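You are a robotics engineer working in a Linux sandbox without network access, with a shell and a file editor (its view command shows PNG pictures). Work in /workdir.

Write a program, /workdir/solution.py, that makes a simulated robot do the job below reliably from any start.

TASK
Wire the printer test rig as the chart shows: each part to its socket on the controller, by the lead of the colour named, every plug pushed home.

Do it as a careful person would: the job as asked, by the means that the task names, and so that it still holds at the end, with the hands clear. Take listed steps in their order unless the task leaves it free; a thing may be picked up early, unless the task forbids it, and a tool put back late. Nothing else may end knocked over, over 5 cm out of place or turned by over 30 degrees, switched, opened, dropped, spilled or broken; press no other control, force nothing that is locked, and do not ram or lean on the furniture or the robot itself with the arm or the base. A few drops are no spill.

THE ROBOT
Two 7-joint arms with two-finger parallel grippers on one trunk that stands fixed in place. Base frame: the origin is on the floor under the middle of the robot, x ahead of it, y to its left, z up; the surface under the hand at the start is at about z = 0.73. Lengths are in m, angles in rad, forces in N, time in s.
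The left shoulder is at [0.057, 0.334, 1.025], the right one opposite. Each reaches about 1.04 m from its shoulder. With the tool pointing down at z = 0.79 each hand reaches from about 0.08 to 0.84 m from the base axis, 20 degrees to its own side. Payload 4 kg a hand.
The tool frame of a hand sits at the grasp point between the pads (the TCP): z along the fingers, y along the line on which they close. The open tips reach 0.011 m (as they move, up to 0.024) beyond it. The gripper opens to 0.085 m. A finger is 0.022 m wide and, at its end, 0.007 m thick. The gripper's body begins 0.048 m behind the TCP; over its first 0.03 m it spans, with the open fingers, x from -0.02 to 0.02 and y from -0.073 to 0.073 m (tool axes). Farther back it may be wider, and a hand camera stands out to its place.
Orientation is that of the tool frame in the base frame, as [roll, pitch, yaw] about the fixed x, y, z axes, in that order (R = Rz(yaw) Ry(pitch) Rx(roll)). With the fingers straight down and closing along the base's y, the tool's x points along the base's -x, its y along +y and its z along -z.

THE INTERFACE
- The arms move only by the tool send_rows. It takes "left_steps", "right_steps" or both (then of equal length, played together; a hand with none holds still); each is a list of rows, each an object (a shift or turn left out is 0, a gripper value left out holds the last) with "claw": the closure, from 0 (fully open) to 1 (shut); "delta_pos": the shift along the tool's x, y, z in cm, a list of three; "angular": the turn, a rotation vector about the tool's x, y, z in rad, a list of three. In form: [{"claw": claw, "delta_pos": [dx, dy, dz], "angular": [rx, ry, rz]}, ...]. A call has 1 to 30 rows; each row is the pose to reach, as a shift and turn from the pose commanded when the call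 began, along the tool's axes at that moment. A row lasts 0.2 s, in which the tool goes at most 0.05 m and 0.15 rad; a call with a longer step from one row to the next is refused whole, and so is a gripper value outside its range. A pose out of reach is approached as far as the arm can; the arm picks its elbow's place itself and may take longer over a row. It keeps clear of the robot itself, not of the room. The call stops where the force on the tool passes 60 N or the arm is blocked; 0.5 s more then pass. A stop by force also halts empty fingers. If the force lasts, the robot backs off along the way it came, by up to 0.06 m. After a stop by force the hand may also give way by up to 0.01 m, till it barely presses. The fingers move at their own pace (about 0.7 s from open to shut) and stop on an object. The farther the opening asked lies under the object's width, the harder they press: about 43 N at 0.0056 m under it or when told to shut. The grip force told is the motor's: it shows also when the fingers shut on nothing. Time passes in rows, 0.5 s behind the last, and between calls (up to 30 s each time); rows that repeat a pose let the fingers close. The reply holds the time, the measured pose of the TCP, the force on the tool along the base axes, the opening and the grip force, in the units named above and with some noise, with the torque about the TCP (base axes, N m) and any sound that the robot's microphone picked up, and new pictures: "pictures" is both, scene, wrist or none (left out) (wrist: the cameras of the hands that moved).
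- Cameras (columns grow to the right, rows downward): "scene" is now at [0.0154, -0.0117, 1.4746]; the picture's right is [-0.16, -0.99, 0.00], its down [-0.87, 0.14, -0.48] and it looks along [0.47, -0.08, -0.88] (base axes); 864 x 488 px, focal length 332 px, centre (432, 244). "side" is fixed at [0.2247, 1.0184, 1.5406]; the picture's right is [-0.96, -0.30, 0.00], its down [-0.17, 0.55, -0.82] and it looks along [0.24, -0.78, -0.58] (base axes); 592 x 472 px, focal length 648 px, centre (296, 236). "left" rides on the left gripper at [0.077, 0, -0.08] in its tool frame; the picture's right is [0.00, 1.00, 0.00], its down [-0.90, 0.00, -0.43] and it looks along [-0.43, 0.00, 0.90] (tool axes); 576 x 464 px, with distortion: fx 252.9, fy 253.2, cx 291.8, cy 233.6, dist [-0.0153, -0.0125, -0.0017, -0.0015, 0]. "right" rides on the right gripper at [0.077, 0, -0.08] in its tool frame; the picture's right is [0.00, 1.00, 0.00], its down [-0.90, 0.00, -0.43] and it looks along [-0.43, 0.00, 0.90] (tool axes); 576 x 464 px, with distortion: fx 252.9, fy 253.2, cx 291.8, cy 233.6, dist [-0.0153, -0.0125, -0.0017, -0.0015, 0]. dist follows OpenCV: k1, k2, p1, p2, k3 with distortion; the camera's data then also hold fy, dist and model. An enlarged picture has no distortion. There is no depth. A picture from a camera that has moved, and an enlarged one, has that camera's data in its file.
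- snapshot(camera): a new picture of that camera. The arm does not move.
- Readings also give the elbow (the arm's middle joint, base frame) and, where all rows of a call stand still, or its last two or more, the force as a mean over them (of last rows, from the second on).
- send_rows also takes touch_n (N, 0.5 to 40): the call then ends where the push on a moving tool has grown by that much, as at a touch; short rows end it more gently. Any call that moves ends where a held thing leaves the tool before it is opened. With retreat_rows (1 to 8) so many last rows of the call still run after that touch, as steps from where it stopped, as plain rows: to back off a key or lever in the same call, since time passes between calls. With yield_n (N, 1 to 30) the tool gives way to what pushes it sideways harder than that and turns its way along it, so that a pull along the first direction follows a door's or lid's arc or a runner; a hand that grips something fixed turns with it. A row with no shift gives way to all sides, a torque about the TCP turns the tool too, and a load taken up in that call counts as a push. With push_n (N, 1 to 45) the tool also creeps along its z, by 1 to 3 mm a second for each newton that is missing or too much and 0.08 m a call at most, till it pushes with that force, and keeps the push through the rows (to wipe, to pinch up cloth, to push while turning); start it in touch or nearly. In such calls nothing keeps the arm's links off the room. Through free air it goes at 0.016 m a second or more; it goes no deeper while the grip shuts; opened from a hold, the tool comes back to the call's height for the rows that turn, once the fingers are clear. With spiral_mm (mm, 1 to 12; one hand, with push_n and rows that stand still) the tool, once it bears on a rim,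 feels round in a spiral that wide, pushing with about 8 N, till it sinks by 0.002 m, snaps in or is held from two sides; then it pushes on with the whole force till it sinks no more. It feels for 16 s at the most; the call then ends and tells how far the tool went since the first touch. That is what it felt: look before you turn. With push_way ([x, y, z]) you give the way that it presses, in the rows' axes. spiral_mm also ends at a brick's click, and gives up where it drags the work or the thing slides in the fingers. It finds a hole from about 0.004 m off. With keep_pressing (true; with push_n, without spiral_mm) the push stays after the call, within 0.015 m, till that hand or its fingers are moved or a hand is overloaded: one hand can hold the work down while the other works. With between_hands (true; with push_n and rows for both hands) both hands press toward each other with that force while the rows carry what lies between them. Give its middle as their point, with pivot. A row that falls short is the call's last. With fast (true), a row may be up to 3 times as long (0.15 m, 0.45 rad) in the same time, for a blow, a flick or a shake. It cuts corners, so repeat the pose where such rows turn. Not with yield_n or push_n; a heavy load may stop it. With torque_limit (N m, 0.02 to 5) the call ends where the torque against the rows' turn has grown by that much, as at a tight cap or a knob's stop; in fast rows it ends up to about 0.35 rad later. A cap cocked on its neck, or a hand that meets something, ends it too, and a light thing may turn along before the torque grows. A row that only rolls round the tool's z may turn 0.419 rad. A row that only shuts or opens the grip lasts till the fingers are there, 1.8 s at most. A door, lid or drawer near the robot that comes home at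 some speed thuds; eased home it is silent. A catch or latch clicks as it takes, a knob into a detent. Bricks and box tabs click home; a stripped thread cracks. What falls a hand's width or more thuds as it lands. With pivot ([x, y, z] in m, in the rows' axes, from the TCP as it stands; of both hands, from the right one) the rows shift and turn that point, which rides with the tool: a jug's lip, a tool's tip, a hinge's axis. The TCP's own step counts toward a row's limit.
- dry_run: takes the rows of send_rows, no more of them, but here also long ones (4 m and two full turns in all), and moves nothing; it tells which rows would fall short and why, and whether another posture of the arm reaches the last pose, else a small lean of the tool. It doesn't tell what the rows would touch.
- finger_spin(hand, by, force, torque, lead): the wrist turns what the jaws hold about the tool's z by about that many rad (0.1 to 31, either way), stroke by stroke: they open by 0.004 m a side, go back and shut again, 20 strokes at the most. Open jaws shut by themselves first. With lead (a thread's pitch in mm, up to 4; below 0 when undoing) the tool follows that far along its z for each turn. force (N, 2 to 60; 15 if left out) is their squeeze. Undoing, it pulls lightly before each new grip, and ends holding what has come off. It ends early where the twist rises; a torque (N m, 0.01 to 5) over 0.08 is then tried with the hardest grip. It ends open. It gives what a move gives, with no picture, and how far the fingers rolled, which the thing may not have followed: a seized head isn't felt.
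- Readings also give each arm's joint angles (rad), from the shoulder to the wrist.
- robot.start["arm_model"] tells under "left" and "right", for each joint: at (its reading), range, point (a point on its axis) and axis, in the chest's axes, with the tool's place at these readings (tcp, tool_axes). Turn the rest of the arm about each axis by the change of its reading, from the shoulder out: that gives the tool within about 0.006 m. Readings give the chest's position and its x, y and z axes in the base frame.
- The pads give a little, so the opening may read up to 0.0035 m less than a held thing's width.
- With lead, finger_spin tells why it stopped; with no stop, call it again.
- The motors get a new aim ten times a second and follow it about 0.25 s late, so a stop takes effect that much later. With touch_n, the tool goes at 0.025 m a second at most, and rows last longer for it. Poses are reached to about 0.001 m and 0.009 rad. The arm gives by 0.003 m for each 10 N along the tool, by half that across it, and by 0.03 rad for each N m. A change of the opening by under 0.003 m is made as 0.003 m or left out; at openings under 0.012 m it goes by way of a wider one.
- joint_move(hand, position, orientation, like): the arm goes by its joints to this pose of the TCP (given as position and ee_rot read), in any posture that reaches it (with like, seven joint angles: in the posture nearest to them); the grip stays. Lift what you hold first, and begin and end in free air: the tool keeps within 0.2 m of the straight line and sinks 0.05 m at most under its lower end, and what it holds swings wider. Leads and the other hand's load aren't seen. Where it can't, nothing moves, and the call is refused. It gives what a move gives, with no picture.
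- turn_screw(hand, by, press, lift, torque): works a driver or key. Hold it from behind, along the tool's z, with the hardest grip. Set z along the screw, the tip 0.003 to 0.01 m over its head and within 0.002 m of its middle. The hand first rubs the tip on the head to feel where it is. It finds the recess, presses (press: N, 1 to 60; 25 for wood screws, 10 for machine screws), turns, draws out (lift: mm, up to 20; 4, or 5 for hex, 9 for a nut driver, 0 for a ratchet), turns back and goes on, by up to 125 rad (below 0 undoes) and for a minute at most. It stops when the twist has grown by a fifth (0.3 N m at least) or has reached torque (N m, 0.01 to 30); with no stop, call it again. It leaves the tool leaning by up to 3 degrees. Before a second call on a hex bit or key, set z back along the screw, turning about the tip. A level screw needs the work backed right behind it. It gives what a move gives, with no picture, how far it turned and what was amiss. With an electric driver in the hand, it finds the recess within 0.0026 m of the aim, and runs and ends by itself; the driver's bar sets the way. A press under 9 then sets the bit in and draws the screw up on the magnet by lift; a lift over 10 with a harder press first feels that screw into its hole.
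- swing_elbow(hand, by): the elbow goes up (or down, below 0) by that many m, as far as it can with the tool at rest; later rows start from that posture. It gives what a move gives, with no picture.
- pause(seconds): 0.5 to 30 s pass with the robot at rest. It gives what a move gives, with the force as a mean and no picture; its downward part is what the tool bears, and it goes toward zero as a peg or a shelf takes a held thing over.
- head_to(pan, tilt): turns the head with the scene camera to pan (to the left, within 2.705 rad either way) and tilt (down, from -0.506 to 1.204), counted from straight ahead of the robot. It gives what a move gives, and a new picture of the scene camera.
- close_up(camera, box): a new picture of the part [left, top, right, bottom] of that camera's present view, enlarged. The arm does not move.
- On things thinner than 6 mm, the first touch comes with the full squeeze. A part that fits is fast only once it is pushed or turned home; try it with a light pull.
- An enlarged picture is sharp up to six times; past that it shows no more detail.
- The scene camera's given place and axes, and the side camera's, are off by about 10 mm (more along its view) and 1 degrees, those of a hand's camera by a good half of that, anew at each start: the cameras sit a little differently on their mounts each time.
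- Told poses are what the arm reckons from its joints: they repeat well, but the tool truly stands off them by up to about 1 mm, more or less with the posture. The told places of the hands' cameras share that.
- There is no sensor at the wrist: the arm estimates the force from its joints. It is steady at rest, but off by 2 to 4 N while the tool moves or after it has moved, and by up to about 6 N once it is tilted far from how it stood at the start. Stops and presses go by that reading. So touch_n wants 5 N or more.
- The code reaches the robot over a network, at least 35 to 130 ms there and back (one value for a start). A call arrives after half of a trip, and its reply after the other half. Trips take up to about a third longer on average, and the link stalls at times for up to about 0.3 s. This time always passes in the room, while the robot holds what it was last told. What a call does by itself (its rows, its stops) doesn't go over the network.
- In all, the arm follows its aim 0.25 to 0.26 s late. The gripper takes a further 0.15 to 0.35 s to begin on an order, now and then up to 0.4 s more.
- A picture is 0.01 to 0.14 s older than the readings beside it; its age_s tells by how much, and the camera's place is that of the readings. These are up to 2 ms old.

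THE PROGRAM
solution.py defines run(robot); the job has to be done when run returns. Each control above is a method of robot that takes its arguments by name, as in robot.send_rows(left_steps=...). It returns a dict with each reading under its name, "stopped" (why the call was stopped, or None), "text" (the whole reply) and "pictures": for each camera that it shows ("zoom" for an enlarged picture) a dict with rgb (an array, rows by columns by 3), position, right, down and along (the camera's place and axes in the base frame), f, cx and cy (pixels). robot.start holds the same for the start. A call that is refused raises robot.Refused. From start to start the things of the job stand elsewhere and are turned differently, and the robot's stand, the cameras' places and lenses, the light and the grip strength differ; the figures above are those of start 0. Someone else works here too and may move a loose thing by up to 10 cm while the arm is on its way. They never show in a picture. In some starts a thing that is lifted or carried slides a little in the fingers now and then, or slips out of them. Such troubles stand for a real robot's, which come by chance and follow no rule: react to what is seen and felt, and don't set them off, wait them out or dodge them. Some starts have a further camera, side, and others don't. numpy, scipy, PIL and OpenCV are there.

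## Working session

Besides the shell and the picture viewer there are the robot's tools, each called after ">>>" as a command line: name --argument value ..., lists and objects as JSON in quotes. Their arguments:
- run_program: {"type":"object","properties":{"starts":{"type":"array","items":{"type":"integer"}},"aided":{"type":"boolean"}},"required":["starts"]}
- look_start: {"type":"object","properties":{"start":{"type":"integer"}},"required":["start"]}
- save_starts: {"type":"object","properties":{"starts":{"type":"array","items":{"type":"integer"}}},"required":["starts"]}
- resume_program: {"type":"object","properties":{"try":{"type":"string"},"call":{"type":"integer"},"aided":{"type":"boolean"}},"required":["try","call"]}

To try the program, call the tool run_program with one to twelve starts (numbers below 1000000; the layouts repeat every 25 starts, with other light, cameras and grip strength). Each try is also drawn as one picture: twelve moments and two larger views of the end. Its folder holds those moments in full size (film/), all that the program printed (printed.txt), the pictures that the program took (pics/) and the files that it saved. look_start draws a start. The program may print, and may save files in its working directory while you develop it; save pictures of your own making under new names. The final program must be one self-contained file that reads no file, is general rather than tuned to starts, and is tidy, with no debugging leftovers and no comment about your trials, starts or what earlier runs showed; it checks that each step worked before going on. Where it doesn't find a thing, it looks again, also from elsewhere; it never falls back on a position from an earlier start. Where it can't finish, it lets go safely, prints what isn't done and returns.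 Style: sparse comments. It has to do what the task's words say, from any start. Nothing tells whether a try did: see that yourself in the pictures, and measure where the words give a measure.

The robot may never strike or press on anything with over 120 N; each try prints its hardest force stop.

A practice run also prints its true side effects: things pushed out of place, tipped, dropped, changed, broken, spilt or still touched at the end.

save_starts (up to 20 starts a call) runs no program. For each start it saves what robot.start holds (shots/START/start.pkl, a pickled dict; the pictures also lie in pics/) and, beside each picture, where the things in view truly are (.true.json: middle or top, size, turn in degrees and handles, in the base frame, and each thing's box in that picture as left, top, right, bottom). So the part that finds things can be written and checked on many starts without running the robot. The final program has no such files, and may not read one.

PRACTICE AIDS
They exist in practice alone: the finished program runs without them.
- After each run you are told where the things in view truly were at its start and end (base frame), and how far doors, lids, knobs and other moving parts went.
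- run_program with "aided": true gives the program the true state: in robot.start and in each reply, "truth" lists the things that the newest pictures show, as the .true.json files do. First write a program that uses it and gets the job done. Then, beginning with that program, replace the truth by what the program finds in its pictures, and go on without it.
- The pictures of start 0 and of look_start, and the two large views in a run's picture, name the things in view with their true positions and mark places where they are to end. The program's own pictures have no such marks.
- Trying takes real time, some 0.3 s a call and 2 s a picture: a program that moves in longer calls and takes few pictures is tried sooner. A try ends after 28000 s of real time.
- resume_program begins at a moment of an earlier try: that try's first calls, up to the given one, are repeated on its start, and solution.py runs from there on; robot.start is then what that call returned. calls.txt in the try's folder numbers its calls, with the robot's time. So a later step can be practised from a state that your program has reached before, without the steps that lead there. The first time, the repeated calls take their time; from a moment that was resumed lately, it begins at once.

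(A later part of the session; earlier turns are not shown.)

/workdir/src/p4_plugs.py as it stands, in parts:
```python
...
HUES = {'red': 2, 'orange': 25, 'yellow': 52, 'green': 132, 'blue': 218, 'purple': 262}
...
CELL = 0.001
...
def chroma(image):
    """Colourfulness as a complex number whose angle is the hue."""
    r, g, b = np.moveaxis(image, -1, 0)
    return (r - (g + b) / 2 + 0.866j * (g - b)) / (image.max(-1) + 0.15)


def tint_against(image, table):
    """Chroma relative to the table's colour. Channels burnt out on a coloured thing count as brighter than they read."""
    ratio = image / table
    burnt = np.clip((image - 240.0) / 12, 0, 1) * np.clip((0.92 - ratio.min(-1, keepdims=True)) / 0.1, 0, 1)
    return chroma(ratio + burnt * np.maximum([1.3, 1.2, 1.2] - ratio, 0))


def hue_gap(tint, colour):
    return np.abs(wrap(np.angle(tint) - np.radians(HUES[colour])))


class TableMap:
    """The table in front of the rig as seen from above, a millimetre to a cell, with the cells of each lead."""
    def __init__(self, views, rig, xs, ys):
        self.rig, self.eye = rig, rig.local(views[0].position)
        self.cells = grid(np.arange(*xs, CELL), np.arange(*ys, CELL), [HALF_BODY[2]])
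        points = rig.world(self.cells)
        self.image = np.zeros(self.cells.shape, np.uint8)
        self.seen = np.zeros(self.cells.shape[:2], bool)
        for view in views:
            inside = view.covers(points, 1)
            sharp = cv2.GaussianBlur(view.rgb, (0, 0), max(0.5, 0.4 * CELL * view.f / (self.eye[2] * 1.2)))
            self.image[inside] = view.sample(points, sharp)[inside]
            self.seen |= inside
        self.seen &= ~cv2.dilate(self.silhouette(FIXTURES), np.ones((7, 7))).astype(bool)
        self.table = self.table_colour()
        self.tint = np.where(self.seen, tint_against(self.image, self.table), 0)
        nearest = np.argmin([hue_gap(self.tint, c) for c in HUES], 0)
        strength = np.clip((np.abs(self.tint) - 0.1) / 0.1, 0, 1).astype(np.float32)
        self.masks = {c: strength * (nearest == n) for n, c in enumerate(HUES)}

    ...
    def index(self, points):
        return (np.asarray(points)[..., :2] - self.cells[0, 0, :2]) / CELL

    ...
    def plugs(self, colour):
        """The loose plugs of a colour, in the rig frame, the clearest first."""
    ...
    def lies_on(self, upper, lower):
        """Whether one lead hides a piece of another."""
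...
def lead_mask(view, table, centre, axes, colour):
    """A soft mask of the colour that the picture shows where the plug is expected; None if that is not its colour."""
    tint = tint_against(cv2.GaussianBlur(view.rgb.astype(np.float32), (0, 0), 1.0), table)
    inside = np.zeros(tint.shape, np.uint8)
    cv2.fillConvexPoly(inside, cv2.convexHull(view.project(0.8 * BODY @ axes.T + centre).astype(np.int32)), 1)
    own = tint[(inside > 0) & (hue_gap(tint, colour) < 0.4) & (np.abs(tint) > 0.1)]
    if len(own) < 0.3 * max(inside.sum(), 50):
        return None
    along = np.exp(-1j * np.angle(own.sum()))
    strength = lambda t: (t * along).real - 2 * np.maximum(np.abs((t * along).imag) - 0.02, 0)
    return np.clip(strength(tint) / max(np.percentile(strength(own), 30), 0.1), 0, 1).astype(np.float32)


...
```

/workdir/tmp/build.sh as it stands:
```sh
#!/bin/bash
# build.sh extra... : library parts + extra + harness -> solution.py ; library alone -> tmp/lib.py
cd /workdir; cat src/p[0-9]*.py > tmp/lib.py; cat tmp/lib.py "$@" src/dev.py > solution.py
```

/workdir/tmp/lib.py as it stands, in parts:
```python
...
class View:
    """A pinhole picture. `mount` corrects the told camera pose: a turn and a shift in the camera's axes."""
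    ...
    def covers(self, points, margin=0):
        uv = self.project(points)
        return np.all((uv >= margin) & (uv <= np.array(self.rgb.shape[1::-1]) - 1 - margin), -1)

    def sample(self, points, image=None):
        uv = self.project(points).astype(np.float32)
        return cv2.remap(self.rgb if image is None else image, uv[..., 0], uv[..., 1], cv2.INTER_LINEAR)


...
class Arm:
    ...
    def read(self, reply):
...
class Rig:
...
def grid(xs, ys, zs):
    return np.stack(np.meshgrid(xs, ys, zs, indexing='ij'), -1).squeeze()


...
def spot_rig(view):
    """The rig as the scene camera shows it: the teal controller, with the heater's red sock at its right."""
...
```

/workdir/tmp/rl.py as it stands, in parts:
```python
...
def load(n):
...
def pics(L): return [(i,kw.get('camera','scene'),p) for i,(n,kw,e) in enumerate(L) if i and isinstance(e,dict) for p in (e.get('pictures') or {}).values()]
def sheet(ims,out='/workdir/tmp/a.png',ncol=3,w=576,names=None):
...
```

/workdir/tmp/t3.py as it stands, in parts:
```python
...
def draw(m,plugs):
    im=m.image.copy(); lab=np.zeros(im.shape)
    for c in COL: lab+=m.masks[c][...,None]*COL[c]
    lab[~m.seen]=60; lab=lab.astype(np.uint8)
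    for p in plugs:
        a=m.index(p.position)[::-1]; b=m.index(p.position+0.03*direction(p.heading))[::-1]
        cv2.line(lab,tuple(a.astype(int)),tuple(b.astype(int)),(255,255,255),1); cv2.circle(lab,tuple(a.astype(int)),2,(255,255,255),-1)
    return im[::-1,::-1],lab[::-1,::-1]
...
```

View /workdir/tmp/a.png

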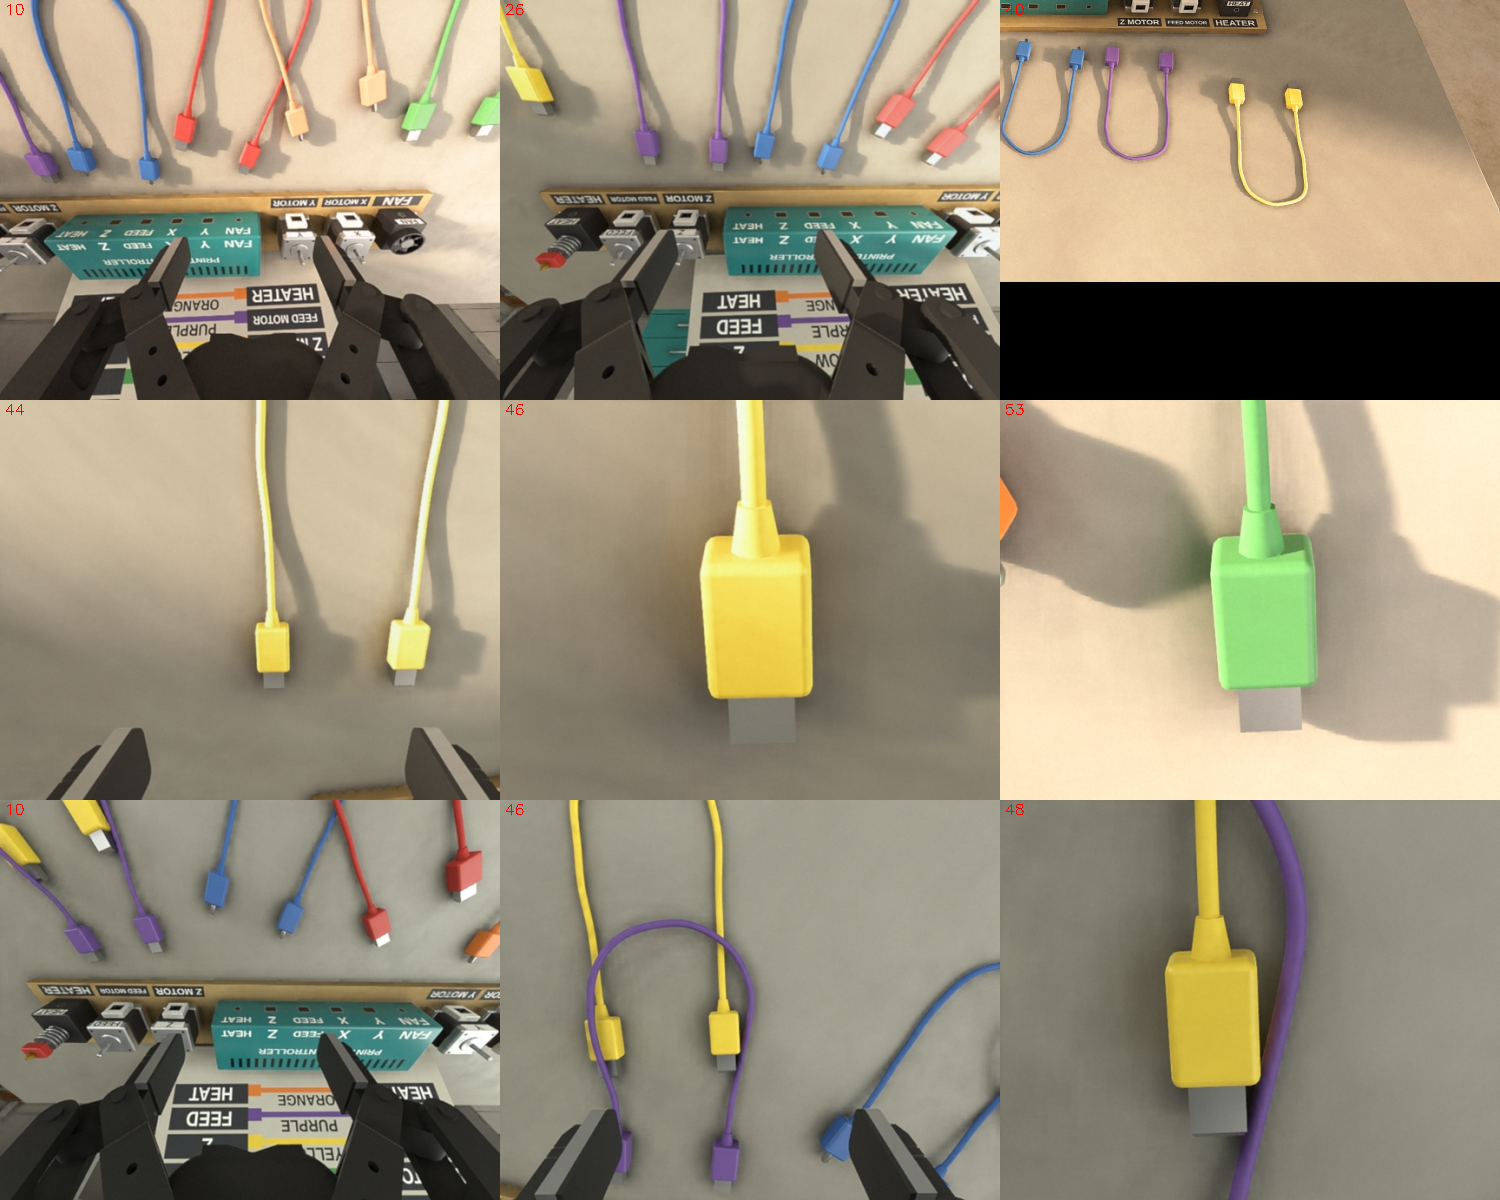

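```bash
cd /workdir; cat > tmp/t2.py <<'E'
import sys; sys.path.insert(0,'/workdir/tmp')
from rl import *; from lib import *
P={i:p for i,c,p in pics(load('8_4'))}
for i in (41,10,51):
    v=View(P[i])
    for name,pt in (('orange',(0.565,0.262)),('orange',(0.59,0.19)),('green',(0.572,0.315)),('red',(0.612,0.133)),('table',(0.53,0.29)),('table',(0.62,0.23))):
        pts=grid(pt[0]+np.arange(-.02,.02,.001),pt[1]+np.arange(-.02,.02,.001),[.742])
        if not v.covers(pts).all(): continue
        px=v.sample(pts).reshape(-1,3).astype(float); sat=(px.max(1)-px.min(1))/px.max(1)
        o=np.argsort(-sat)
        print(i,name,[np.median(px[o[a:b]],0).astype(int).tolist() for a,b in ((0,60),(60,200),(200,380),(800,1200))])
v=View(P[40]); px=v.rgb.reshape(-1,3).astype(float); m=(px[:,0]>230)&(px[:,1]>200)&(px[:,2]<140); print(np.percentile(px[m],[10,50,90],axis=0))
print(np.bincount(View(P[51]).rgb[...,0].ravel())[225:])
print(np.bincount(View(P[41]).rgb[...,0].ravel())[225:])
E
python3 tmp/t2.py
```

```text
41 orange [[253, 198, 132], [254, 204, 138], [252, 205, 140], [238, 206, 164]]
41 orange [[253, 193, 125], [254, 198, 129], [253, 199, 131], [229, 195, 155]]
41 green [[119, 179, 84], [159, 223, 121], [159, 219, 124], [207, 179, 140]]
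41 red [[219, 71, 53], [254, 99, 79], [252, 116, 94], [217, 182, 144]]
41 table [[223, 158, 102], [254, 205, 139], [203, 175, 141], [240, 211, 171]]
41 table [[239, 208, 164], [241, 209, 166], [239, 208, 165], [241, 209, 168]]
10 orange [[221, 180, 140], [254, 221, 169], [255, 222, 171], [234, 214, 184]]
10 orange [[234, 178, 129], [254, 209, 150], [255, 210, 152], [232, 208, 178]]
10 green [[169, 240, 135], [174, 242, 141], [177, 234, 150], [245, 227, 199]]
10 red [[232, 84, 70], [254, 100, 85], [253, 102, 87], [204, 176, 146]]
10 table [[178, 245, 147], [172, 223, 141], [191, 182, 144], [243, 224, 194]]
10 table [[243, 220, 188], [242, 220, 189], [243, 221, 190], [245, 224, 194]]
51 orange [[232, 136, 65], [247, 186, 123], [247, 192, 131], [223, 199, 168]]
51 green [[137, 204, 112], [140, 208, 119], [141, 209, 121], [153, 144, 123]]
51 table [[164, 171, 129], [187, 169, 139], [212, 191, 160], [227, 206, 175]]
51 table [[81, 69, 57], [226, 203, 170], [228, 205, 172], [227, 205, 173]]
[[244. 209.  79.]
 [254. 226. 104.]
 [255. 240. 129.]]
[ 6092  7309  8869  9621 10262  9138  7628  6219  5996  6884  8942 10384
 10122  9165  8070  6623  4591  2369  1141   636   678   981  1152  1182
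   899   566   373   227    93    51    46]
[ 2300  2492  2722  2866  3291  3665  4118  4808  5684  6921  8101  9527
 10621 11830 12309 12578 11796 11170  9570  8761  8131  8300  8976  9898
 11241 12146 12894 13526 12584 11028 25166]
```

>>> save_starts --starts '[25,26,27,28,29,30,31,32,33,34,35,36,50,51,52,53,54,55,56,57]'

```text
shots/25: start.pkl, pics/000_scene.true.json, pics/000_right.true.json, pics/000_left.true.json, pics/000_side.true.json
shots/26: start.pkl, pics/000_scene.true.json, pics/000_right.true.json, pics/000_left.true.json, pics/000_side.true.json
shots/27: start.pkl, pics/000_scene.true.json, pics/000_right.true.json, pics/000_left.true.json, pics/000_side.true.json
shots/28: start.pkl, pics/000_scene.true.json, pics/000_right.true.json, pics/000_left.true.json, pics/000_side.true.json
shots/29: start.pkl, pics/000_scene.true.json, pics/000_right.true.json, pics/000_left.true.json, pics/000_side.true.json
shots/30: start.pkl, pics/000_scene.true.json, pics/000_right.true.json, pics/000_left.true.json, pics/000_side.true.json
shots/31: start.pkl, pics/000_scene.true.json, pics/000_right.true.json, pics/000_left.true.json, pics/000_side.true.json
shots/32: start.pkl, pics/000_scene.true.json, pics/000_right.true.json, pics/000_left.true.json, pics/000_side.true.json
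shots/33: start.pkl, pics/000_scene.true.json, pics/000_right.true.json, pics/000_left.true.json, pics/000_side.true.json
shots/34: start.pkl, pics/000_scene.true.json, pics/000_right.true.json, pics/000_left.true.json, pics/000_side.true.json
shots/35: start.pkl, pics/000_scene.true.json, pics/000_right.true.json, pics/000_left.true.json, pics/000_side.true.json
shots/36: start.pkl, pics/000_scene.true.json, pics/000_right.true.json, pics/000_left.true.json, pics/000_side.true.json
shots/50: start.pkl, pics/000_scene.true.json, pics/000_right.true.json, pics/000_left.true.json, pics/000_side.true.json
shots/51: start.pkl, pics/000_scene.true.json, pics/000_right.true.json, pics/000_left.true.json, pics/000_side.true.json
shots/52: start.pkl, pics/000_scene.true.json, pics/000_right.true.json, pics/000_left.true.json, pics/000_side.true.json
shots/53: start.pkl, pics/000_scene.true.json, pics/000_right.true.json, pics/000_left.true.json, pics/000_side.true.json
shots/54: start.pkl, pics/000_scene.true.json, pics/000_right.true.json, pics/000_left.true.json, pics/000_side.true.json
shots/55: start.pkl, pics/000_scene.true.json, pics/000_right.true.json, pics/000_left.true.json, pics/000_side.true.json
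shots/56: start.pkl, pics/000_scene.true.json, pics/000_right.true.json, pics/000_left.true.json, pics/000_side.true.json
shots/57: start.pkl, pics/000_scene.true.json, pics/000_right.true.json, pics/000_left.true.json, pics/000_side.true.json
```

>>> save_starts --starts '[58,59,60,61,75,76,77,78,79,80,81,82,83,84,85,86,100,101,102,103]'

```text
shots/58: start.pkl, pics/000_scene.true.json, pics/000_right.true.json, pics/000_left.true.json, pics/000_side.true.json
shots/59: start.pkl, pics/000_scene.true.json, pics/000_right.true.json, pics/000_left.true.json, pics/000_side.true.json
shots/60: start.pkl, pics/000_scene.true.json, pics/000_right.true.json, pics/000_left.true.json, pics/000_side.true.json
shots/61: start.pkl, pics/000_scene.true.json, pics/000_right.true.json, pics/000_left.true.json, pics/000_side.true.json
shots/75: start.pkl, pics/000_scene.true.json, pics/000_right.true.json, pics/000_left.true.json, pics/000_side.true.json
shots/76: start.pkl, pics/000_scene.true.json, pics/000_right.true.json, pics/000_left.true.json, pics/000_side.true.json
shots/77: start.pkl, pics/000_scene.true.json, pics/000_right.true.json, pics/000_left.true.json, pics/000_side.true.json
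shots/78: start.pkl, pics/000_scene.true.json, pics/000_right.true.json, pics/000_left.true.json, pics/000_side.true.json
shots/79: start.pkl, pics/000_scene.true.json, pics/000_right.true.json, pics/000_left.true.json, pics/000_side.true.json
shots/80: start.pkl, pics/000_scene.true.json, pics/000_right.true.json, pics/000_left.true.json, pics/000_side.true.json
shots/81: start.pkl, pics/000_scene.true.json, pics/000_right.true.json, pics/000_left.true.json, pics/000_side.true.json
shots/82: start.pkl, pics/000_scene.true.json, pics/000_right.true.json, pics/000_left.true.json, pics/000_side.true.json
shots/83: start.pkl, pics/000_scene.true.json, pics/000_right.true.json, pics/000_left.true.json, pics/000_side.true.json
shots/84: start.pkl, pics/000_scene.true.json, pics/000_right.true.json, pics/000_left.true.json, pics/000_side.true.json
shots/85: start.pkl, pics/000_scene.true.json, pics/000_right.true.json, pics/000_left.true.json, pics/000_side.true.json
shots/86: start.pkl, pics/000_scene.true.json, pics/000_right.true.json, pics/000_left.true.json, pics/000_side.true.json
shots/100: start.pkl, pics/000_scene.true.json, pics/000_right.true.json, pics/000_left.true.json, pics/000_side.true.json
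shots/101: start.pkl, pics/000_scene.true.json, pics/000_right.true.json, pics/000_left.true.json, pics/000_side.true.json
shots/102: start.pkl, pics/000_scene.true.json, pics/000_right.true.json, pics/000_left.true.json, pics/000_side.true.json
shots/103: start.pkl, pics/000_scene.true.json, pics/000_right.true.json, pics/000_left.true.json, pics/000_side.true.json
```

>>> save_starts --starts '[104,105,106,107,108,109,110,111,125,126,127,128,129,130,131,132,133,134,135,136]'

```text
shots/104: start.pkl, pics/000_scene.true.json, pics/000_right.true.json, pics/000_left.true.json, pics/000_side.true.json
shots/105: start.pkl, pics/000_scene.true.json, pics/000_right.true.json, pics/000_left.true.json, pics/000_side.true.json
shots/106: start.pkl, pics/000_scene.true.json, pics/000_right.true.json, pics/000_left.true.json, pics/000_side.true.json
shots/107: start.pkl, pics/000_scene.true.json, pics/000_right.true.json, pics/000_left.true.json, pics/000_side.true.json
shots/108: start.pkl, pics/000_scene.true.json, pics/000_right.true.json, pics/000_left.true.json, pics/000_side.true.json
shots/109: start.pkl, pics/000_scene.true.json, pics/000_right.true.json, pics/000_left.true.json, pics/000_side.true.json
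shots/110: start.pkl, pics/000_scene.true.json, pics/000_right.true.json, pics/000_left.true.json, pics/000_side.true.json
shots/111: start.pkl, pics/000_scene.true.json, pics/000_right.true.json, pics/000_left.true.json, pics/000_side.true.json
shots/125: start.pkl, pics/000_scene.true.json, pics/000_right.true.json, pics/000_left.true.json, pics/000_side.true.json
shots/126: start.pkl, pics/000_scene.true.json, pics/000_right.true.json, pics/000_left.true.json, pics/000_side.true.json
shots/127: start.pkl, pics/000_scene.true.json, pics/000_right.true.json, pics/000_left.true.json, pics/000_side.true.json
shots/128: start.pkl, pics/000_scene.true.json, pics/000_right.true.json, pics/000_left.true.json, pics/000_side.true.json
shots/129: start.pkl, pics/000_scene.true.json, pics/000_right.true.json, pics/000_left.true.json, pics/000_side.true.json
shots/130: start.pkl, pics/000_scene.true.json, pics/000_right.true.json, pics/000_left.true.json, pics/000_side.true.json
shots/131: start.pkl, pics/000_scene.true.json, pics/000_right.true.json, pics/000_left.true.json, pics/000_side.true.json
shots/132: start.pkl, pics/000_scene.true.json, pics/000_right.true.json, pics/000_left.true.json, pics/000_side.true.json
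shots/133: start.pkl, pics/000_scene.true.json, pics/000_right.true.json, pics/000_left.true.json, pics/000_side.true.json
shots/134: start.pkl, pics/000_scene.true.json, pics/000_right.true.json, pics/000_left.true.json, pics/000_side.true.json
shots/135: start.pkl, pics/000_scene.true.json, pics/000_right.true.json, pics/000_left.true.json, pics/000_side.true.json
shots/136: start.pkl, pics/000_scene.true.json, pics/000_right.true.json, pics/000_left.true.json, pics/000_side.true.json
```

```bash
cd /workdir; python3 - <<'E'
import sys; sys.path.insert(0,'/workdir/tmp')
from rl import *; from lib import *
import json
rows=[]
for d in sorted(glob.glob('shots/*'),key=lambda x:int(x.split('/')[1])):
    s=int(d.split('/')[1]); st=pickle.load(open(d+'/start.pkl','rb')); v=View(st['pictures']['scene'])
    T=json.load(open(d+'/pics/000_scene.true.json'))['things']; c=np.mean([t['centre'] for t in T],0)
    im=v.sample(grid(c[0]+np.arange(.2,-.16,-.003),c[1]+np.arange(.5,-.5,-.003),[.73]))
    px=im[40:90].reshape(-1,3); rows.append((np.percentile(px.max(1),85),s,im))
rows.sort(key=lambda r:-r[0]); print([(s,int(b)) for b,s,im in rows])
sel=rows[:18]+rows[-6:]
sheet([r[2] for r in sel],ncol=4,w=400,names=[r[1] for r in sel])
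E
```

```text
[(4, 245), (29, 225), (32, 222), (54, 220), (55, 219), (1, 215), (30, 206), (33, 203), (80, 202), (36, 200), (110, 199), (102, 198), (105, 198), (60, 197), (25, 196), (104, 194), (57, 193), (133, 192), (77, 190), (78, 189), (130, 189), (61, 188), (52, 187), (128, 186), (2, 185), (51, 185), (100, 184), (50, 184), (103, 184), (101, 183), (0, 182), (108, 182), (8, 181), (129, 180), (35, 177), (58, 177), (79, 177), (10, 176), (76, 176), (6, 175), (83, 175), (111, 175), (31, 174), (107, 174), (131, 174), (75, 172), (81, 172), (3, 171), (7, 169), (11, 169), (27, 169), (134, 169), (135, 169), (136, 169), (53, 162), (28, 161), (85, 160), (106, 159), (125, 158), (132, 158), (126, 157), (5, 156), (109, 155), (86, 154), (34, 153), (59, 152), (127, 152), (84, 151), (9, 150), (26, 148), (56, 148), (82, 138)]
```

View /workdir/tmp/a.png

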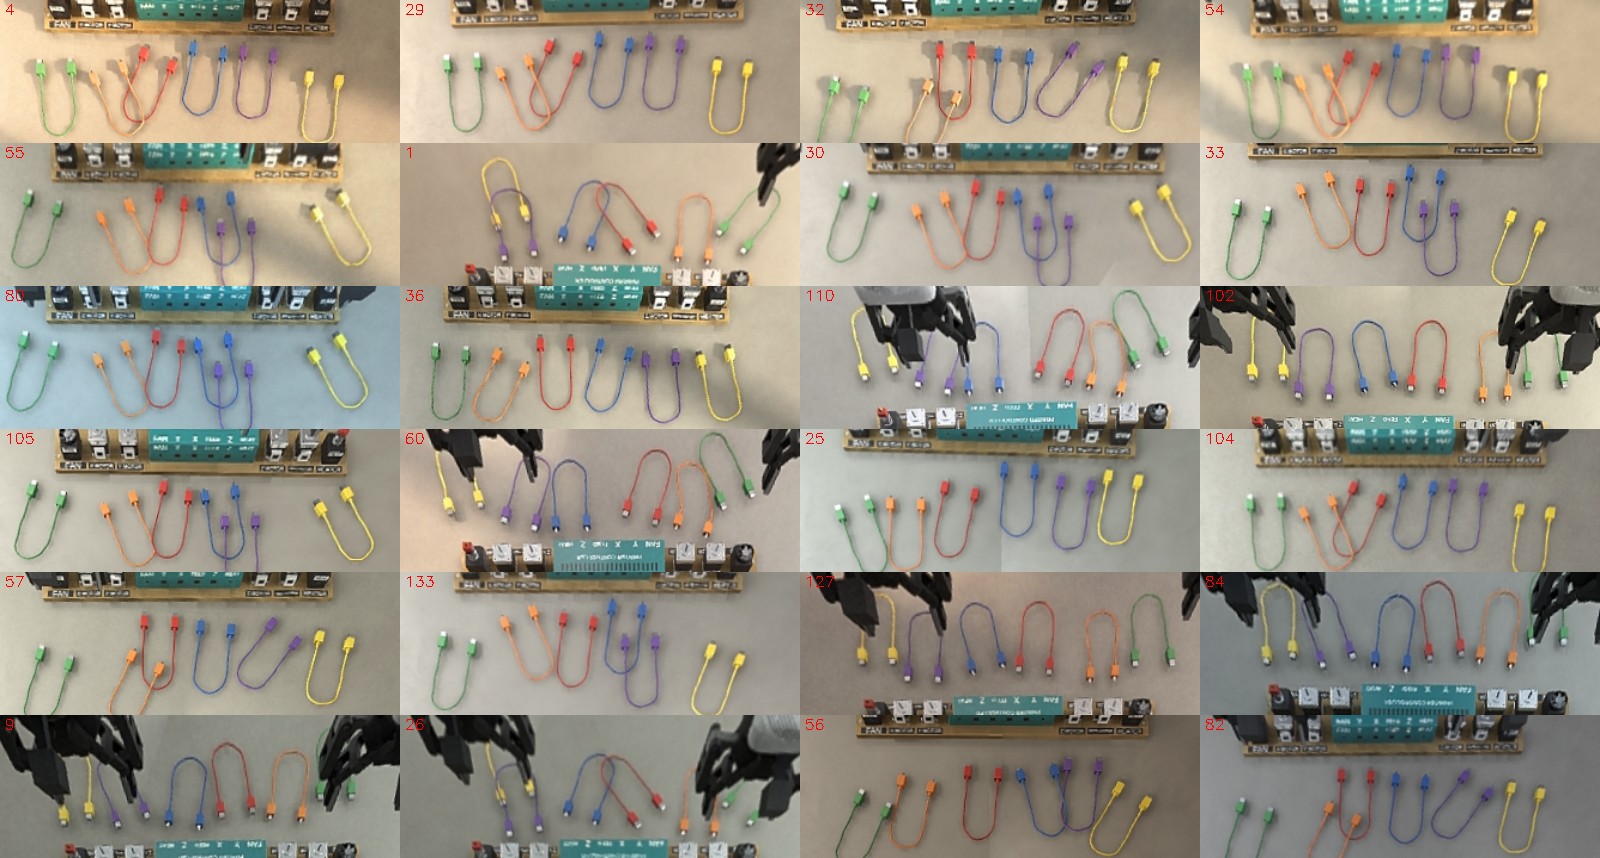

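```bash
cd /workdir; python3 - <<'E'
s=open('src/p4_plugs.py').read()
a=s.index("def tint_against"); b=s.index("def hue_gap")
s=s[:a]+'''def restored(image):
    """Undoes the camera's roll-off of highlights, which washes out sunlit colours."""
    image = np.asarray(image, np.float32)
    return np.where(image > 200, 200 + 55 * np.arctanh(np.maximum(image - 200, 0) / 56.5), image).astype(np.float32)


'''+s[b:]
s=s.replace("self.image = np.zeros(self.cells.shape, np.uint8)","self.image = np.zeros(self.cells.shape, np.float32)")
s=s.replace("sharp = cv2.GaussianBlur(view.rgb, (0, 0), max(0.5, 0.4 * CELL * view.f / (self.eye[2] * 1.2)))\n            self.image[inside] = view.sample(points, sharp)[inside]",
"smooth = cv2.GaussianBlur(restored(view.rgb), (0, 0), max(0.5, CELL * view.f / self.eye[2] / 3))\n            self.image[inside] = view.sample(points, smooth)[inside]")
s=s.replace("tint_against(self.image, self.table)","chroma(self.image / self.table)")
s=s.replace("tint_against(cv2.GaussianBlur(view.rgb.astype(np.float32), (0, 0), 1.0), table)","chroma(cv2.GaussianBlur(restored(view.rgb), (0, 0), 1.0) / table)")
open('src/p4_plugs.py','w').write(s)
s=open('tmp/t3.py').read().replace("im=m.image.copy()","im=np.clip(m.image,0,255).astype(np.uint8)")
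open('tmp/t3.py','w').write(s)
E
tmp/build.sh tmp/e2.py; python3 tmp/t3.py | cut -c1-250 | sed -n '2p;4p;5p'; cat > tmp/t4.py <<'E'
import sys; sys.path.insert(0,'/workdir/tmp')
from t3 import *
P={i:p for i,c,p in pics(load('8_4'))}
rig=Rig(.6892,.0195,0); ims=[]
for views,rg in (([View(P[40]),View(P[41])],Rig(.688,.034,-.0134)),([View(P[10],np.array([10.2,2,6.4,.2,-2.5,-8.8])/1000)],rig)):
    m=TableMap(views,rg,(-.3,0),(-.45,.45)); pl=[p for c in HUES for p in m.plugs(c)]
    print(' '.join(f"{p.colour[0]}{p.score:.2f}" for p in pl)); ims+=draw(m,pl)
sheet(ims,ncol=2,w=700)
for s in range(12):
    L=load(f'7_{s}'); P=pics(L); v=View(P[1][2]); rig=spot_rig(v)
    m=TableMap([View(P[2][2]),View(P[3][2])],rig,(-.36,0),(-.56,.56))
    print(s,[(a,b) for a in HUES for b in HUES if a!=b and m.lies_on(a,b)])
E
python3 tmp/t4.py
```

```text
1 1.1 r0.93/1/0.55 r0.92/1/0.56 o0.92/19/0.48 o0.90/20/0.43 y0.95/45/0.47 y0.61/34/0.24 g0.83/130/0.30 g0.82/130/0.28 b0.89/-140/0.46 b0.89/-140/0.46 p0.86/-99/0.33 p0.85/-100/0.33
3 1.1 r0.91/2/0.58 r0.87/1/0.58 o0.97/27/0.49 o0.94/27/0.49 y0.89/58/0.40 y0.86/65/0.31 g0.85/131/0.32 g0.85/130/0.32 b0.92/-141/0.50 b0.89/-141/0.49 p0.89/-97/0.35 p0.87/-98/0.34
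4 0.7 r0.94/1/0.61 r0.92/0/0.60 o0.82/20/0.31 o0.80/23/0.32 y0.89/47/0.47 y0.86/49/0.38 g0.84/129/0.31 g0.82/133/0.29 b0.91/-142/0.52 b0.90/-142/0.52 p0.93/-99/0.38 p0.90/-98/0.39
r0.95 r0.90 o0.76 o0.75 y0.88 y0.79 g0.85 g0.83 b0.91 b0.90 p0.93 p0.92
r0.95 r0.93 o0.76 o0.67 g0.86 g0.58 b0.89 b0.86 p0.87
0 []
1 [('red', 'blue'), ('orange', 'yellow'), ('purple', 'yellow')]
2 []
3 [('blue', 'red'), ('purple', 'red')]
4 [('orange', 'red')]
5 [('purple', 'blue')]
6 [('blue', 'purple'), ('purple', 'blue')]
7 [('orange', 'red')]
8 [('purple', 'blue')]
9 []
10 []
11 []
```

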